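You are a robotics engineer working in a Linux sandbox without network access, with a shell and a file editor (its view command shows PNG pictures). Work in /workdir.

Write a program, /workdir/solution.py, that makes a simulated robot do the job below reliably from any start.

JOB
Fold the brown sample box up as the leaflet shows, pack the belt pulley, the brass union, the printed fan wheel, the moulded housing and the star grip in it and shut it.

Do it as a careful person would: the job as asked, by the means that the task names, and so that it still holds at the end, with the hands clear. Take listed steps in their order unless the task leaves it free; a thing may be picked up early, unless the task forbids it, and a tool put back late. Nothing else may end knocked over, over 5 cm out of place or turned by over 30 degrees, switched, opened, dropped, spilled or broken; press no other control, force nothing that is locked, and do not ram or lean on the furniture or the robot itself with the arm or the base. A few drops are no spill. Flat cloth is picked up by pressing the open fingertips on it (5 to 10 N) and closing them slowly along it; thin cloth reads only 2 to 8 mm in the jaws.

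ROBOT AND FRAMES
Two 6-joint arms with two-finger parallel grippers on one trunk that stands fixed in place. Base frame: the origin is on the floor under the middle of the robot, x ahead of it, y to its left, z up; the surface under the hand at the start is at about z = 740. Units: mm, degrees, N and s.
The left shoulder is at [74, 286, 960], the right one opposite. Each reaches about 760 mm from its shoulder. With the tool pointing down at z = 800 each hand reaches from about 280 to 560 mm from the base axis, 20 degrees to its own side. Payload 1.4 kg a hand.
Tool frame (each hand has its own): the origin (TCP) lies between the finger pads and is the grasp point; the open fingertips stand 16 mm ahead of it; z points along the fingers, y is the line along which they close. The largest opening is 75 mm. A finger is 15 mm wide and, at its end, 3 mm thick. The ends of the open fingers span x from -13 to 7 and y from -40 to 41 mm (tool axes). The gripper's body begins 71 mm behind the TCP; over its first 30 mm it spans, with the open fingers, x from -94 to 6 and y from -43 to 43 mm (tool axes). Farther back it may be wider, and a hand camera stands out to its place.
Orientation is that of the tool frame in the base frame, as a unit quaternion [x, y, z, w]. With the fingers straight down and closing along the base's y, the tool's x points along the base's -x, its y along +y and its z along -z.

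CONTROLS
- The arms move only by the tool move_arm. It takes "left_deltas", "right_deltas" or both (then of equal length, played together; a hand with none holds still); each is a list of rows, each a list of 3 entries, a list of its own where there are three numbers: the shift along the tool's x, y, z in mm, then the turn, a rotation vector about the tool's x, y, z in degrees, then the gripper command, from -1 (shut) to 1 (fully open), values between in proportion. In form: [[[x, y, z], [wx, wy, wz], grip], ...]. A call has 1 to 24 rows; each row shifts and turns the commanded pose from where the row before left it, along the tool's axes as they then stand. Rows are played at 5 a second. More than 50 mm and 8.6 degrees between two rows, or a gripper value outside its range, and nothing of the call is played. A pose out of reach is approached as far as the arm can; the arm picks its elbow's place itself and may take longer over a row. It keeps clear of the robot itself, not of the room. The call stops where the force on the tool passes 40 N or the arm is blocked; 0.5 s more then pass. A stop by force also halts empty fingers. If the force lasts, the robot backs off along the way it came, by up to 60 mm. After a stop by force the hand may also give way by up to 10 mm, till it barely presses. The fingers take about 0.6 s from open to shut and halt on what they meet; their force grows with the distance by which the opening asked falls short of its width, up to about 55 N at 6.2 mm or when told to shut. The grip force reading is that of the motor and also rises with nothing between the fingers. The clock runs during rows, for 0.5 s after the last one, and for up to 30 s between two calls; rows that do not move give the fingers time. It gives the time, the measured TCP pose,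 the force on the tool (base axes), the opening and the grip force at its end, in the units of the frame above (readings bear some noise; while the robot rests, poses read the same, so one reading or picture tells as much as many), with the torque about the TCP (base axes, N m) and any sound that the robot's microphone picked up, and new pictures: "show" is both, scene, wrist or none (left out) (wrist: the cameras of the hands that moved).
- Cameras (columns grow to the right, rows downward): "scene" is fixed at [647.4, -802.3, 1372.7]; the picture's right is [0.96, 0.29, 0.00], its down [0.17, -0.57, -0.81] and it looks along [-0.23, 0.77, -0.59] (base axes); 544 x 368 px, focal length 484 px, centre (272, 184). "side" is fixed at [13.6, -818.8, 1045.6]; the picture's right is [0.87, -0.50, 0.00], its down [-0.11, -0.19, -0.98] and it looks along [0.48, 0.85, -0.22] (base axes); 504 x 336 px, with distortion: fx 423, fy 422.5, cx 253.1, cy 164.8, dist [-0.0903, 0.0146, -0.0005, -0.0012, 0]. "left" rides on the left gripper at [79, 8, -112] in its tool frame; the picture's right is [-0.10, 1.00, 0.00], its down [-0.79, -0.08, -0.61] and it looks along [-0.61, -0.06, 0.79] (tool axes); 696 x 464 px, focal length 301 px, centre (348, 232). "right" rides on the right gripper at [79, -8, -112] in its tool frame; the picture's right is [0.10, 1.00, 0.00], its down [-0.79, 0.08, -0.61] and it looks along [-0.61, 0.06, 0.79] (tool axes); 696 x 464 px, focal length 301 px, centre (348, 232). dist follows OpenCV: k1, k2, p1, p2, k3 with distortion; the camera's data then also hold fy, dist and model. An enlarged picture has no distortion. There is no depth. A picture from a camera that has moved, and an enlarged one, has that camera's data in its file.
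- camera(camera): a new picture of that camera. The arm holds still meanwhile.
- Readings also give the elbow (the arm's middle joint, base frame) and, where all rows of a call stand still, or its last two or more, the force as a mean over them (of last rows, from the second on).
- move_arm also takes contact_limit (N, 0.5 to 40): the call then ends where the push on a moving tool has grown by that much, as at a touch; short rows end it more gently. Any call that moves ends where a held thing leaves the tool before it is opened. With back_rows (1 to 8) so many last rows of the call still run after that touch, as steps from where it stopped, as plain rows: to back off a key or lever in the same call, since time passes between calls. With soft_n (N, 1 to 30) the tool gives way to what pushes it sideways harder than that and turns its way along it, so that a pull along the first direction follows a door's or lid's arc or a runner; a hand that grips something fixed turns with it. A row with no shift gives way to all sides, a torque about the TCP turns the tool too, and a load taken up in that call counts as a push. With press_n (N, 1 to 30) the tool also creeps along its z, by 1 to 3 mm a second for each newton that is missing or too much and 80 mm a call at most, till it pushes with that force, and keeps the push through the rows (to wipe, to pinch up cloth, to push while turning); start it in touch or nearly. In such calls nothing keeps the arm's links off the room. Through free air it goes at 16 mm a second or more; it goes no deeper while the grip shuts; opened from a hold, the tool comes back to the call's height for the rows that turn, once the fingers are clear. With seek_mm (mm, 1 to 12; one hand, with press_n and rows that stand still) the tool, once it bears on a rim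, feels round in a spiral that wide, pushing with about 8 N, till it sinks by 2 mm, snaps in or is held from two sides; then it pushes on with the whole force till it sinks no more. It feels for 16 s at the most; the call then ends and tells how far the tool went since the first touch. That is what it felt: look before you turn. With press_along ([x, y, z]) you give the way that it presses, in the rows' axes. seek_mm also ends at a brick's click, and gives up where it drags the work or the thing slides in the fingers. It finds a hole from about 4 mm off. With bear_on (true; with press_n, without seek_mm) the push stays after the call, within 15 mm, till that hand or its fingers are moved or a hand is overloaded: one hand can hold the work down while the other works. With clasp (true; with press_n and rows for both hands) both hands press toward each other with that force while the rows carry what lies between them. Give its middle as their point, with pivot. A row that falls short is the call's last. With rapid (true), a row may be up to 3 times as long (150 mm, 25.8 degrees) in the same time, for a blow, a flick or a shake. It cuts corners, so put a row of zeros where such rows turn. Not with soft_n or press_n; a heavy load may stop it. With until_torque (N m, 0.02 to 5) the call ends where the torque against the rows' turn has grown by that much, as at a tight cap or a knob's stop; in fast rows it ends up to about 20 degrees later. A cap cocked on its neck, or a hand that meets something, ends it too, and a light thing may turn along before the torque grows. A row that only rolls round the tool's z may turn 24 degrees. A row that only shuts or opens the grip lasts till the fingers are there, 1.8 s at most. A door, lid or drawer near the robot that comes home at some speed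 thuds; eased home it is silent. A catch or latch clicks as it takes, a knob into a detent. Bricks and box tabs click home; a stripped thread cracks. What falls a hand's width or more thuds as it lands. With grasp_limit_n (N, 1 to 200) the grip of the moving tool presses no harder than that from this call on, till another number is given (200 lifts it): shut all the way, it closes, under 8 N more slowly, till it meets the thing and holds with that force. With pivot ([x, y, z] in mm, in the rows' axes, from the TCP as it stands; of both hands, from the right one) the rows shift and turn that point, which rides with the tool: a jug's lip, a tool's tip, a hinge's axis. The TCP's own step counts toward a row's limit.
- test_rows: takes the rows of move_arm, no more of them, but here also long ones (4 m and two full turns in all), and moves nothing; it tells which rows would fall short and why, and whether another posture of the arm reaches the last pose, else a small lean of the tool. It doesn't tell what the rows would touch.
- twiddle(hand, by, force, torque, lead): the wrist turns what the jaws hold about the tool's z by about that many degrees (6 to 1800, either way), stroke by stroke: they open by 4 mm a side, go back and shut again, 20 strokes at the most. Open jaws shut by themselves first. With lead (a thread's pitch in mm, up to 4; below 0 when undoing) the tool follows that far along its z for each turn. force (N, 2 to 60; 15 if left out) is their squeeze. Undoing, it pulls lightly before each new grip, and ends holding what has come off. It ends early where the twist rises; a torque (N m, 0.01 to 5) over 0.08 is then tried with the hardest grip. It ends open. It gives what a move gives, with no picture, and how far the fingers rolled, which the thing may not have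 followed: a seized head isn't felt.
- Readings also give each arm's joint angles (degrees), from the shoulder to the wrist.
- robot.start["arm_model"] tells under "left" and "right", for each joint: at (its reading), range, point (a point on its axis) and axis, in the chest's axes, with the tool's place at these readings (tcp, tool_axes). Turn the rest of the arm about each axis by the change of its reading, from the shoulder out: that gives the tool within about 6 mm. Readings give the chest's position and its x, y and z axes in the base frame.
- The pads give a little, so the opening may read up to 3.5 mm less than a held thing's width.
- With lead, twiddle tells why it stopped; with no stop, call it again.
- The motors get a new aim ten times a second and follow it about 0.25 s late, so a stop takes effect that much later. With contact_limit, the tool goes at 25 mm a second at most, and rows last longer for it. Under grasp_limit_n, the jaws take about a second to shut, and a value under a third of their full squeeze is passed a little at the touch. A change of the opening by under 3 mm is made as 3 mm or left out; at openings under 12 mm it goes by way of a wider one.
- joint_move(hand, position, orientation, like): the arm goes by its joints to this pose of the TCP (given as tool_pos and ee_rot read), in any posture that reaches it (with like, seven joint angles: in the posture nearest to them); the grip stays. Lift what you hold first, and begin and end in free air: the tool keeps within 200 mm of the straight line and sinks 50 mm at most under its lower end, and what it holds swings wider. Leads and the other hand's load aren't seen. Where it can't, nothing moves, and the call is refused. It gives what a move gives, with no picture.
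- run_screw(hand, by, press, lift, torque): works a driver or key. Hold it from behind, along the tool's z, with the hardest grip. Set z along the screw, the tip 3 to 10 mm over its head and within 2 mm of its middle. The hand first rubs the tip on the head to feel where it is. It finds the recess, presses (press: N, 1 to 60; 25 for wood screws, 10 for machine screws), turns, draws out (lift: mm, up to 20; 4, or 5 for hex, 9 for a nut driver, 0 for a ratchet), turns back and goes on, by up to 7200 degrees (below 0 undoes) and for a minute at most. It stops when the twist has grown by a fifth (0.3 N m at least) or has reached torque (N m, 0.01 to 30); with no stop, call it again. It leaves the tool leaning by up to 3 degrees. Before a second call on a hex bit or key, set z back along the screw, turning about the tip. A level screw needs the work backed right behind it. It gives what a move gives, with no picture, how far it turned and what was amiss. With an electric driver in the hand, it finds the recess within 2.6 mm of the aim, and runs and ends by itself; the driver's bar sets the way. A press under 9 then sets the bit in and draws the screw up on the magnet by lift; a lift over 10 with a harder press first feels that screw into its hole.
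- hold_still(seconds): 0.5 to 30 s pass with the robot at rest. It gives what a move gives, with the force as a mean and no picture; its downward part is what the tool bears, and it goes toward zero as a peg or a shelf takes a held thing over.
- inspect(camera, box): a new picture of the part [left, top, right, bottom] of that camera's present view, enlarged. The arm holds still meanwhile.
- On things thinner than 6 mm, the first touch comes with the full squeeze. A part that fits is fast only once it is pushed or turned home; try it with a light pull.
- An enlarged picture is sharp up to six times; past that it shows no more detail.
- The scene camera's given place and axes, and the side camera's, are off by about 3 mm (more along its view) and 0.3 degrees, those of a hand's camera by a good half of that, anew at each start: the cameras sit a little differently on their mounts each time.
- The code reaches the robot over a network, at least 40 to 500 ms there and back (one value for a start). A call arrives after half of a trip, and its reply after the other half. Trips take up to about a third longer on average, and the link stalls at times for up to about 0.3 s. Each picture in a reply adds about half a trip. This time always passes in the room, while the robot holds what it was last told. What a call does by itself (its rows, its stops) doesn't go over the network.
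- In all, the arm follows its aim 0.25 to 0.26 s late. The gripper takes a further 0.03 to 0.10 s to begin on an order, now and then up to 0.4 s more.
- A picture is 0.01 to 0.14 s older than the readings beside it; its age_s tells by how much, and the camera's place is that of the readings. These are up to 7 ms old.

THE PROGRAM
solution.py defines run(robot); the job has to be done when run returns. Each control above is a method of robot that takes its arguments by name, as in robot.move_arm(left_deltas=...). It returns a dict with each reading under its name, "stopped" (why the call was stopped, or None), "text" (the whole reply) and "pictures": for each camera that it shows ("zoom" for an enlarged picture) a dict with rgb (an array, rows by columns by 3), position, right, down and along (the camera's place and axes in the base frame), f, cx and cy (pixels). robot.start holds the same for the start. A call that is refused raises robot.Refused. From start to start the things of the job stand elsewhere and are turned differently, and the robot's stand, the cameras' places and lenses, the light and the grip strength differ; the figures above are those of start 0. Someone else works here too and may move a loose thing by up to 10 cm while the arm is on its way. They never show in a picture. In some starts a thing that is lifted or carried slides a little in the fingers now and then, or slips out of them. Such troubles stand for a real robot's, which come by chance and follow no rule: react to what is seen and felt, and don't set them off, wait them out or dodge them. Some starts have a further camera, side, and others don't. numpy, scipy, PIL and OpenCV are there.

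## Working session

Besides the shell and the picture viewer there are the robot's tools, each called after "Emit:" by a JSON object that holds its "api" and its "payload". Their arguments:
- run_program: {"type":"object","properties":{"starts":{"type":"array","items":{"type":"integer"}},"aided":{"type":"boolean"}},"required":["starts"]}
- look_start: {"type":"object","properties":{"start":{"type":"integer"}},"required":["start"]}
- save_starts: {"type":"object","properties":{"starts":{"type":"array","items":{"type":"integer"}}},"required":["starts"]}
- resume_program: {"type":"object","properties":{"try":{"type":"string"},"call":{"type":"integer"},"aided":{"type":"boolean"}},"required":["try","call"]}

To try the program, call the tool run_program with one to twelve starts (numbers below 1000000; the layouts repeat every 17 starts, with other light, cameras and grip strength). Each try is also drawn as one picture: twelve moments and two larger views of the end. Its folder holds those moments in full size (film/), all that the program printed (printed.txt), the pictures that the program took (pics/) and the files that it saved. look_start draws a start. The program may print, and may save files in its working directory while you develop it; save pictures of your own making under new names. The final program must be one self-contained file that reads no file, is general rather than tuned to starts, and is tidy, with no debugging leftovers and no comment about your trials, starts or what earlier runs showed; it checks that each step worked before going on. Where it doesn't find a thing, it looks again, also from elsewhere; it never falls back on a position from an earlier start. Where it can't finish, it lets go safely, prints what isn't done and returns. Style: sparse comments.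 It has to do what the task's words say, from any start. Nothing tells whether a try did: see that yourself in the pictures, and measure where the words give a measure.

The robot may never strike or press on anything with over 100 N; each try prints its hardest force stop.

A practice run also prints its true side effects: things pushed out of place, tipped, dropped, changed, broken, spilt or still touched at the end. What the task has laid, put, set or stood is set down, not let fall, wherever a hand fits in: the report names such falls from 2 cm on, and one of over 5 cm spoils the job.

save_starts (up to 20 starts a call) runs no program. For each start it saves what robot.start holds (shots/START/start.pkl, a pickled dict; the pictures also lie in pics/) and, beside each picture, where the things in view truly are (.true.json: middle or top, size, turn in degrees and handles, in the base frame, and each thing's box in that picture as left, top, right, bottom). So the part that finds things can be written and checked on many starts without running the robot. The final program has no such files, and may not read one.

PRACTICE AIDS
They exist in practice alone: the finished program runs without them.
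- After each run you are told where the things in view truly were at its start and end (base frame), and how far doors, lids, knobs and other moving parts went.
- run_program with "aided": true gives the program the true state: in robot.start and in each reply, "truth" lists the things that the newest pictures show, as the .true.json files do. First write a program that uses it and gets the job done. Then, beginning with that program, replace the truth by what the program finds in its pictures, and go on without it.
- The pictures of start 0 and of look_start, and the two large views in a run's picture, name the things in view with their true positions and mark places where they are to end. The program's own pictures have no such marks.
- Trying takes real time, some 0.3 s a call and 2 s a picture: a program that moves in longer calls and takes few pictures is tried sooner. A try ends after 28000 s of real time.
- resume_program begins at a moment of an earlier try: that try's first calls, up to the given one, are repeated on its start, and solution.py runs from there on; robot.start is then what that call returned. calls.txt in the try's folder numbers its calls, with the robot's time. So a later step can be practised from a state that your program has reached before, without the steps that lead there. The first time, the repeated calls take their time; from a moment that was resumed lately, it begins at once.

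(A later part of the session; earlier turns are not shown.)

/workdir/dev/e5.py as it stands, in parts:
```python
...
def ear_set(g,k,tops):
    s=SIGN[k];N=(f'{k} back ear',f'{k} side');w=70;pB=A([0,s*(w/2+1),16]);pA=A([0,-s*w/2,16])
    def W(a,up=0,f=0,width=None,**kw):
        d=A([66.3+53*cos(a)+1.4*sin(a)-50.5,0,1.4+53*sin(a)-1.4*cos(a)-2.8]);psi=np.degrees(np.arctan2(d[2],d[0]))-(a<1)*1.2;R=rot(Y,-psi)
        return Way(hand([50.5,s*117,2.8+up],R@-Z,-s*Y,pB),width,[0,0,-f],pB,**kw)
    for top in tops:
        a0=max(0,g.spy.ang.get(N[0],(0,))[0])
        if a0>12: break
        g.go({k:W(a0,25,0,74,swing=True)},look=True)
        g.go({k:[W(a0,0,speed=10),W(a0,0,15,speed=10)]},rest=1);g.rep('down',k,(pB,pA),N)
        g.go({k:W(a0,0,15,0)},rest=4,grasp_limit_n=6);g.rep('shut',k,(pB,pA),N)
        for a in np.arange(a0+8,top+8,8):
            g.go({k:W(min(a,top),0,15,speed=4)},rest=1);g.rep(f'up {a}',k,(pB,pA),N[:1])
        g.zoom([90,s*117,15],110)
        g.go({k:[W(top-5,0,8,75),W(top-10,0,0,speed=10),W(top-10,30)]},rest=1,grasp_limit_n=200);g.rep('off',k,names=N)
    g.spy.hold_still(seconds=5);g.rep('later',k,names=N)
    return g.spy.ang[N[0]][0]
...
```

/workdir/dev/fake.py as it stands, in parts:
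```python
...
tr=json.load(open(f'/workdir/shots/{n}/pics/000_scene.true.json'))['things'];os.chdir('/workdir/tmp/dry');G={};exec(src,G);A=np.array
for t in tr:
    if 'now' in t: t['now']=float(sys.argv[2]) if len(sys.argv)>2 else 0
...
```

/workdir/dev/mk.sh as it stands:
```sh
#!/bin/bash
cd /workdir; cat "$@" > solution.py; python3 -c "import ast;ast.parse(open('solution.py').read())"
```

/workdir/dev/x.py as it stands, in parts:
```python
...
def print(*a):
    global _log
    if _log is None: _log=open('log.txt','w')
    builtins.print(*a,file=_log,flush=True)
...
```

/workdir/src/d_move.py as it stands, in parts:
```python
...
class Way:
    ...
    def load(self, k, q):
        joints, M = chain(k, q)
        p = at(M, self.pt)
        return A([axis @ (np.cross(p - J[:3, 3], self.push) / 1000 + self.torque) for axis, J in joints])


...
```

```bash
cd /workdir; sed -i 's/pB=A(\[0,s\*(w\/2+1),16\]);pA=A(\[0,-s\*w\/2,16\])/pB=A([0,-s*(w\/2+1),16]);pA=A([0,s*w\/2,16])/; s/R@-Z,-s\*Y,pB/R@-Z,s*Y,pB/' dev/e5.py; sed -i "s/^for t in tr:/for nm in ('left','right'):\n    for p in ('back ear','front ear','side','lid wing'): tr.append(dict(name=f'brown sample box {nm} {p}',now=0))\nfor p in ('lid','lid flap','back wall','front wall','wall top','inner wall'): tr.append(dict(name=f'brown sample box {p}',now=0))\nfor t in tr:/" dev/fake.py; dev/mk.sh src/[a-d]*.py dev/x.py dev/e5.py; for n in 4 7 8 13; do python3 dev/fake.py $n 11 | awk 'NR<6'; done; python3 - <<'E'
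import pickle
s=pickle.load(open('/workdir/shots/0/start.pkl','rb'))
print([ (j['range']) for j in s['arm_model']['right']['joints']] if 'joints' in s['arm_model']['right'] else s['arm_model']['right'])
E
```

```text
sim time 137.40000000000003
LIMIT 59 right [ 38.1  77.8  34.1  88.6 116.6  40. ] 8.140301914543954
LIMIT 59 right [ 41.   91.3  13.8 106.5 123.9  47.9] -23.77521140296699
sim time 154.0
LIMIT 73 right [ 41.3  73.2  53.1  95.  109.8  68.8] 30.080148989789222
sim time 141.20000000000005
LIMIT 63 right [ 39.5  73.   44.3  88.  112.1  51.5] 18.21991976179288
LIMIT 63 right [ 42.   91.8  13.8 111.5 117.6  58.4] -18.70657300235257
sim time 150.60000000000005
LIMIT 67 right [ 37.4  77.9  41.4  91.4 124.7  46.2] 14.942056762091283
{'at': [12.8, 9.08, 0.0, 100.78, 70.07, 89.57, 12.79], 'range': [[-148.0, 173.0], [-88.0, 118.0], [0.0, 0.0], [2.0, 175.0], [-88.0, 88.0], [2.0, 178.0], [-118.0, 118.0]], 'point': [[60.0, -300.0, -40.9], [79.5, -295.5, 0.0], [79.5, -295.5, 0.0], [120.1, -286.3, 260.7], [364.7, -230.7, 233.9], [403.3, -222.0, 159.9], [364.8, -230.5, 124.6]], 'axis': [[0.0, 0.0, 1.0], [-0.2216, 0.9751, 0.0], [0.0, 0.0, 0.0], [-0.2216, 0.9751, 0.0], [-0.2216, 0.9751, 0.0], [-0.9751, -0.2216, -0.0012], [-0.0005, 0.0075, -1.0]], 'slides': [False, False, False, False, False, False, False], 'tcp': [320.7, -229.5, -6.4], 'tool_axes': [[-1.0, -0.0002, 0.0005], [-0.0002, 1.0, 0.0075], [-0.0005, 0.0075, -1.0]]}
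```

Emit:
{"api": "run_program", "payload": {"starts": [4,8,13,7], "aided": true}}

```text
start 4: the program ran to its end; ended at 234 s after 70 calls; force stops 0; side effects: none; picture: runs/017_start4/film.png
truly, at the start (base frame, mm): brown sample box middle [415.0, -12.0, 741.0], turned -87.0 degrees; belt pulley middle [312.0, 252.0, 748.0], turned -93.0 degrees; brown sample box inside top [417.0, -12.0, 743.0], turned -87.0 degrees; brass union middle [420.0, 229.0, 749.0], turned -16.0 degrees; printed fan wheel middle [243.0, -194.0, 749.0], turned -96.0 degrees; moulded housing middle [393.0, -239.0, 748.0], turned 61.0 degrees; star grip middle [308.0, -313.0, 749.0], turned -71.0 degrees; brown sample box left front ear middle [314.0, 96.0, 741.0], turned to -0.0 degrees (shut 90.0, open 0.0); brown sample box left side middle [408.0, 102.0, 741.0], turned to 0.0 degrees (shut 90.0, open 0.0); brown sample box front wall middle [324.0, -18.0, 741.0], turned to -0.0 degrees (shut 90.0, open 0.0); brown sample box wall top middle [298.0, -20.0, 741.0], turned to -0.0 degrees (shut 90.0, open 0.0); brown sample box inner wall middle [272.0, -21.0, 741.0], turned to 0.0 degrees (shut 90.0, open 0.0); brown sample box right front ear middle [328.0, -132.0, 741.0], turned to -0.0 degrees (shut 90.0, open 0.0); brown sample box left back ear middle [499.0, 107.0, 741.0], turned to 0.0 degrees (shut 90.0, open 0.0); brown sample box back wall middle [507.0, -7.0, 741.0], turned to -0.0 degrees (shut 90.0, open 0.0); brown sample box right side middle [422.0, -126.0, 741.0], turned to 0.0 degrees (shut 90.0, open 0.0)
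truly, at the end (base frame, mm): brown sample box middle [401.0, -17.0, 741.0], turned -88.0 degrees; belt pulley middle [312.0, 252.0, 748.0], turned -93.0 degrees; brown sample box inside top [403.0, -17.0, 743.0], turned -88.0 degrees; brass union middle [420.0, 229.0, 749.0], turned -16.0 degrees; printed fan wheel middle [243.0, -194.0, 749.0], turned -96.0 degrees; moulded housing middle [393.0, -239.0, 748.0], turned 61.0 degrees; star grip middle [308.0, -313.0, 749.0], turned -71.0 degrees; brown sample box left side middle [397.0, 97.0, 741.0], turned to 0.0 degrees (shut 90.0, open 0.0); brown sample box right side middle [404.0, -118.0, 762.0], turned to 65.8 degrees (shut 90.0, open 0.0); brown sample box left back ear middle [488.0, 99.0, 742.0], turned to 0.3 degrees (shut 90.0, open 0.0); brown sample box right back ear middle [495.0, -111.0, 764.0], turned to 9.2 degrees (shut 90.0, open 0.0); brown sample box left front ear middle [303.0, 93.0, 742.0], turned to 0.9 degrees (shut 90.0, open 0.0); brown sample box back wall middle [493.0, -14.0, 742.0], turned to 0.0 degrees (shut 90.0, open 0.0); brown sample box right front ear middle [310.0, -121.0, 762.0], turned to 0.0 degrees (shut 90.0, open 0.0); brown sample box left lid wing middle [578.0, 92.0, 742.0], turned to 1.4 degrees (shut 90.0, open 0.0); brown sample box front wall middle [309.0, -21.0, 742.0], turned to 0.8 degrees (shut 90.0, open 0.0)
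truly, parts that move: brown sample box left front ear turns from 90 (shut) to 0 (open) degrees: -0 at the start, -0 to 0.9 on the way, 0.9 at the end; brown sample box left side turns from 90 (shut) to 0 (open) degrees: 0 at the start, -0.1 to 3.6 on the way, 0 at the end; brown sample box front wall turns from 90 (shut) to 0 (open) degrees: -0 at the start, -0 to 0.8 on the way, 0.8 at the end; brown sample box wall top turns from 90 (shut) to 0 (open) degrees: -0 at the start, -0 to -0 on the way, -0 at the end; brown sample box inner wall turns from 90 (shut) to 0 (open) degrees: 0 at the start, 0 to 0 on the way, 0 at the end; brown sample box right front ear turns from 90 (shut) to 0 (open) degrees: -0 at the start, -0 to -0 on the way, 0 at the end; brown sample box left back ear turns from 90 (shut) to 0 (open) degrees: 0 at the start, 0 to 0.3 on the way, 0.3 at the end; brown sample box back wall turns from 90 (shut) to 0 (open) degrees: -0 at the start, -3.1 to 0.9 on the way, 0 at the end

start 8: the program ran to its end; ended at 156 s after 54 calls; force stops 0; side effects: none; picture: runs/017_start8/film.png
truly, at the start (base frame, mm): brown sample box middle [392.0, -5.0, 741.0], turned -97.0 degrees; belt pulley middle [305.0, 290.0, 748.0], turned -91.0 degrees; brown sample box inside top [394.0, -5.0, 743.0], turned -97.0 degrees; brass union middle [390.0, 301.0, 749.0], turned -5.0 degrees; printed fan wheel middle [242.0, -178.0, 749.0], turned -111.0 degrees; moulded housing middle [409.0, -207.0, 748.0], turned 101.0 degrees; star grip middle [349.0, -298.0, 749.0], turned -94.0 degrees; brown sample box left front ear middle [313.0, 120.0, 741.0], turned to -0.0 degrees (shut 90.0, open 0.0); brown sample box left side middle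 [407.0, 108.0, 741.0], turned to 0.0 degrees (shut 90.0, open 0.0); brown sample box front wall middle [301.0, 6.0, 741.0], turned to -0.0 degrees (shut 90.0, open 0.0); brown sample box wall top middle [276.0, 9.0, 741.0], turned to -0.0 degrees (shut 90.0, open 0.0); brown sample box inner wall middle [250.0, 13.0, 741.0], turned to 0.0 degrees (shut 90.0, open 0.0); brown sample box left back ear middle [497.0, 96.0, 741.0], turned to 0.0 degrees (shut 90.0, open 0.0); brown sample box right front ear middle [284.0, -107.0, 741.0], turned to -0.0 degrees (shut 90.0, open 0.0); brown sample box right side middle [378.0, -119.0, 741.0], turned to 0.0 degrees (shut 90.0, open 0.0); brown sample box back wall middle [483.0, -17.0, 741.0], turned to -0.0 degrees (shut 90.0, open 0.0)
truly, at the end (base frame, mm): brown sample box middle [390.0, -10.0, 742.0], turned -99.0 degrees; belt pulley middle [305.0, 290.0, 748.0], turned -91.0 degrees; brown sample box inside top [392.0, -10.0, 743.0], turned -99.0 degrees; brass union middle [390.0, 301.0, 749.0], turned -5.0 degrees; printed fan wheel middle [242.0, -178.0, 749.0], turned -111.0 degrees; moulded housing middle [409.0, -207.0, 748.0], turned 101.0 degrees; star grip middle [349.0, -298.0, 749.0], turned -94.0 degrees; brown sample box left side middle [409.0, 103.0, 741.0], turned to -0.0 degrees (shut 90.0, open 0.0); brown sample box right side middle [371.0, -123.0, 741.0], turned to -0.0 degrees (shut 90.0, open 0.0); brown sample box left back ear middle [499.0, 87.0, 742.0], turned to 0.3 degrees (shut 90.0, open 0.0); brown sample box right back ear middle [461.0, -137.0, 743.0], turned to 4.1 degrees (shut 90.0, open 0.0); brown sample box left front ear middle [316.0, 118.0, 742.0], turned to 0.3 degrees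 (shut 90.0, open 0.0); brown sample box right front ear middle [278.0, -107.0, 742.0], turned to 0.1 degrees (shut 90.0, open 0.0); brown sample box back wall middle [480.0, -25.0, 741.0], turned to 0.0 degrees (shut 90.0, open 0.0); brown sample box front wall middle [299.0, 5.0, 742.0], turned to 0.3 degrees (shut 90.0, open 0.0); brown sample box wall top middle [274.0, 9.0, 742.0], turned to 0.0 degrees (shut 90.0, open 0.0)
truly, parts that move: brown sample box left front ear turns from 90 (shut) to 0 (open) degrees: -0 at the start, -0 to 0.3 on the way, 0.3 at the end; brown sample box left side turns from 90 (shut) to 0 (open) degrees: 0 at the start, 0 to 0 on the way, -0 at the end; brown sample box front wall turns from 90 (shut) to 0 (open) degrees: -0 at the start, -0 to 0.3 on the way, 0.3 at the end; brown sample box wall top turns from 90 (shut) to 0 (open) degrees: -0 at the start, -0 to -0 on the way, 0 at the end; brown sample box inner wall turns from 90 (shut) to 0 (open) degrees: 0 at the start, 0 to 0 on the way, 0 at the end; brown sample box left back ear turns from 90 (shut) to 0 (open) degrees: 0 at the start, 0 to 0.3 on the way, 0.3 at the end; brown sample box right front ear turns from 90 (shut) to 0 (open) degrees: -0 at the start, -0 to 0.1 on the way, 0.1 at the end; brown sample box right side turns from 90 (shut) to 0 (open) degrees: 0 at the start, -0.1 to 0 on the way, -0 at the end

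start 13: the program ran to its end; ended at 196 s after 62 calls; force stops 0; side effects: none; picture: runs/017_start13/film.png
truly, at the start (base frame, mm): brown sample box middle [404.0, -59.0, 741.0], turned -89.0 degrees; belt pulley middle [320.0, 217.0, 748.0], turned -58.0 degrees; brown sample box inside top [406.0, -59.0, 743.0], turned -89.0 degrees; brass union middle [452.0, 261.0, 749.0], turned -21.0 degrees; printed fan wheel middle [285.0, -249.0, 749.0], turned -98.0 degrees; moulded housing middle [430.0, -262.0, 748.0], turned 105.0 degrees; star grip middle [356.0, -331.0, 749.0], turned -88.0 degrees; brown sample box right front ear middle [313.0, -175.0, 741.0], turned to -0.0 degrees (shut 90.0, open 0.0); brown sample box right side middle [407.0, -173.0, 741.0], turned to 0.0 degrees (shut 90.0, open 0.0); brown sample box left front ear middle [307.0, 53.0, 741.0], turned to -0.0 degrees (shut 90.0, open 0.0); brown sample box front wall middle [312.0, -61.0, 741.0], turned to -0.0 degrees (shut 90.0, open 0.0); brown sample box wall top middle [286.0, -62.0, 741.0], turned to -0.0 degrees (shut 90.0, open 0.0); brown sample box inner wall middle [261.0, -62.0, 741.0], turned to 0.0 degrees (shut 90.0, open 0.0); brown sample box right back ear middle [498.0, -170.0, 741.0], turned to 0.0 degrees (shut 90.0, open 0.0); brown sample box left side middle [401.0, 55.0, 741.0], turned to 0.0 degrees (shut 90.0, open 0.0); brown sample box back wall middle [496.0, -56.0, 741.0], turned to -0.0 degrees (shut 90.0, open 0.0)
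truly, at the end (base frame, mm): brown sample box middle [385.0, -58.0, 742.0], turned -92.0 degrees; belt pulley middle [320.0, 217.0, 748.0], turned -58.0 degrees; brown sample box inside top [386.0, -58.0, 743.0], turned -92.0 degrees; brass union middle [452.0, 261.0, 749.0], turned -21.0 degrees; printed fan wheel middle [285.0, -249.0, 749.0], turned -98.0 degrees; moulded housing middle [430.0, -262.0, 748.0], turned 105.0 degrees; star grip middle [356.0, -331.0, 749.0], turned -88.0 degrees; brown sample box left side middle [390.0, 56.0, 742.0], turned to -0.0 degrees (shut 90.0, open 0.0); brown sample box left back ear middle [481.0, 52.0, 742.0], turned to 0.2 degrees (shut 90.0, open 0.0); brown sample box right side middle [380.0, -159.0, 762.0], turned to 63.6 degrees (shut 90.0, open 0.0); brown sample box right back ear middle [471.0, -159.0, 764.0], turned to 10.2 degrees (shut 90.0, open 0.0); brown sample box left front ear middle [295.0, 60.0, 742.0], turned to 0.9 degrees (shut 90.0, open 0.0); brown sample box back wall middle [476.0, -62.0, 742.0], turned to -0.0 degrees (shut 90.0, open 0.0); brown sample box right front ear middle [286.0, -155.0, 762.0], turned to 0.0 degrees (shut 90.0, open 0.0); brown sample box front wall middle [293.0, -54.0, 742.0], turned to 0.8 degrees (shut 90.0, open 0.0); brown sample box left lid wing middle [570.0, 38.0, 742.0], turned to 1.4 degrees (shut 90.0, open 0.0)
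truly, parts that move: brown sample box right front ear turns from 90 (shut) to 0 (open) degrees: -0 at the start, -0 to -0 on the way, 0 at the end; brown sample box right side turns from 90 (shut) to 0 (open) degrees: 0 at the start, -0.3 to 115.3 on the way, 63.6 at the end; brown sample box left front ear turns from 90 (shut) to 0 (open) degrees: -0 at the start, -0 to 0.9 on the way, 0.9 at the end; brown sample box front wall turns from 90 (shut) to 0 (open) degrees: -0 at the start, -0 to 0.9 on the way, 0.8 at the end; brown sample box wall top turns from 90 (shut) to 0 (open) degrees: -0 at the start, -0 to -0 on the way, -0 at the end; brown sample box inner wall turns from 90 (shut) to 0 (open) degrees: 0 at the start, 0 to 0 on the way, 0 at the end; brown sample box right back ear turns from 90 (shut) to 0 (open) degrees: 0 at the start, 0 to 48.2 on the way, 10.2 at the end; brown sample box left side turns from 90 (shut) to 0 (open) degrees: 0 at the start, -0.1 to 4.7 on the way, -0 at the end

start 7: the program ran to its end; ended at 171 s after 64 calls; force stops 0; side effects: none; picture: runs/017_start7/film.png
truly, at the start (base frame, mm): brown sample box middle [347.0, -33.0, 741.0], turned -110.0 degrees; belt pulley middle [299.0, 173.0, 748.0], turned -94.0 degrees; brown sample box inside top [348.0, -34.0, 743.0], turned -110.0 degrees; brass union middle [406.0, 222.0, 749.0], turned 9.0 degrees; printed fan wheel middle [250.0, -296.0, 749.0], turned -75.0 degrees; moulded housing middle [396.0, -290.0, 748.0], turned 62.0 degrees; star grip middle [314.0, -336.0, 749.0], turned -97.0 degrees; brown sample box left front ear middle [296.0, 106.0, 741.0], turned to -0.0 degrees (shut 90.0, open 0.0); brown sample box left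 side middle [385.0, 74.0, 741.0], turned to 0.0 degrees (shut 90.0, open 0.0); brown sample box front wall middle [260.0, -2.0, 741.0], turned to -0.0 degrees (shut 90.0, open 0.0); brown sample box right side middle [308.0, -141.0, 741.0], turned to 0.0 degrees (shut 90.0, open 0.0); brown sample box right back ear middle [394.0, -172.0, 741.0], turned to 0.0 degrees (shut 90.0, open 0.0); brown sample box wall top middle [236.0, 6.0, 741.0], turned to -0.0 degrees (shut 90.0, open 0.0); brown sample box inner wall middle [212.0, 15.0, 741.0], turned to 0.0 degrees (shut 90.0, open 0.0); brown sample box right front ear middle [219.0, -109.0, 741.0], turned to -0.0 degrees (shut 90.0, open 0.0); brown sample box left back ear middle [471.0, 43.0, 741.0], turned to 0.0 degrees (shut 90.0, open 0.0)
truly, at the end (base frame, mm): brown sample box middle [330.0, -11.0, 742.0], turned -124.0 degrees; belt pulley middle [300.0, 182.0, 748.0], turned -87.0 degrees; brown sample box inside top [331.0, -12.0, 743.0], turned -124.0 degrees; brass union middle [406.0, 222.0, 749.0], turned 9.0 degrees; printed fan wheel middle [250.0, -296.0, 749.0], turned -75.0 degrees; moulded housing middle [396.0, -290.0, 748.0], turned 62.0 degrees; star grip middle [314.0, -336.0, 749.0], turned -97.0 degrees; brown sample box left side middle [394.0, 83.0, 742.0], turned to -0.0 degrees (shut 90.0, open 0.0); brown sample box right back ear middle [340.0, -157.0, 744.0], turned to 6.1 degrees (shut 90.0, open 0.0); brown sample box left back ear middle [469.0, 31.0, 742.0], turned to 0.3 degrees (shut 90.0, open 0.0); brown sample box right side middle [265.0, -105.0, 742.0], turned to -0.0 degrees (shut 90.0, open 0.0); brown sample box left front ear middle [316.0, 136.0, 742.0],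 turned to 1.1 degrees (shut 90.0, open 0.0); brown sample box back wall middle [405.0, -63.0, 742.0], turned to -0.0 degrees (shut 90.0, open 0.0); brown sample box right lid wing middle [420.0, -199.0, 742.0], turned to 0.2 degrees (shut 90.0, open 0.0); brown sample box front wall middle [254.0, 41.0, 742.0], turned to 0.1 degrees (shut 90.0, open 0.0); brown sample box wall top middle [233.0, 55.0, 742.0], turned to 0.0 degrees (shut 90.0, open 0.0)
truly, parts that move: brown sample box left front ear turns from 90 (shut) to 0 (open) degrees: -0 at the start, -0 to 1.1 on the way, 1.1 at the end; brown sample box left side turns from 90 (shut) to 0 (open) degrees: 0 at the start, -0.1 to 0 on the way, -0 at the end; brown sample box front wall turns from 90 (shut) to 0 (open) degrees: -0 at the start, -0 to 0.1 on the way, 0.1 at the end; brown sample box right side turns from 90 (shut) to 0 (open) degrees: 0 at the start, -0.1 to 0.1 on the way, -0 at the end; brown sample box right back ear turns from 90 (shut) to 0 (open) degrees: 0 at the start, 0 to 21.6 on the way, 6.1 at the end; brown sample box wall top turns from 90 (shut) to 0 (open) degrees: -0 at the start, -0 to -0 on the way, 0 at the end; brown sample box inner wall turns from 90 (shut) to 0 (open) degrees: 0 at the start, 0 to 0 on the way, 0 at the end; brown sample box right front ear turns from 90 (shut) to 0 (open) degrees: -0 at the start, -0 to 0.3 on the way, 0.2 at the end
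```

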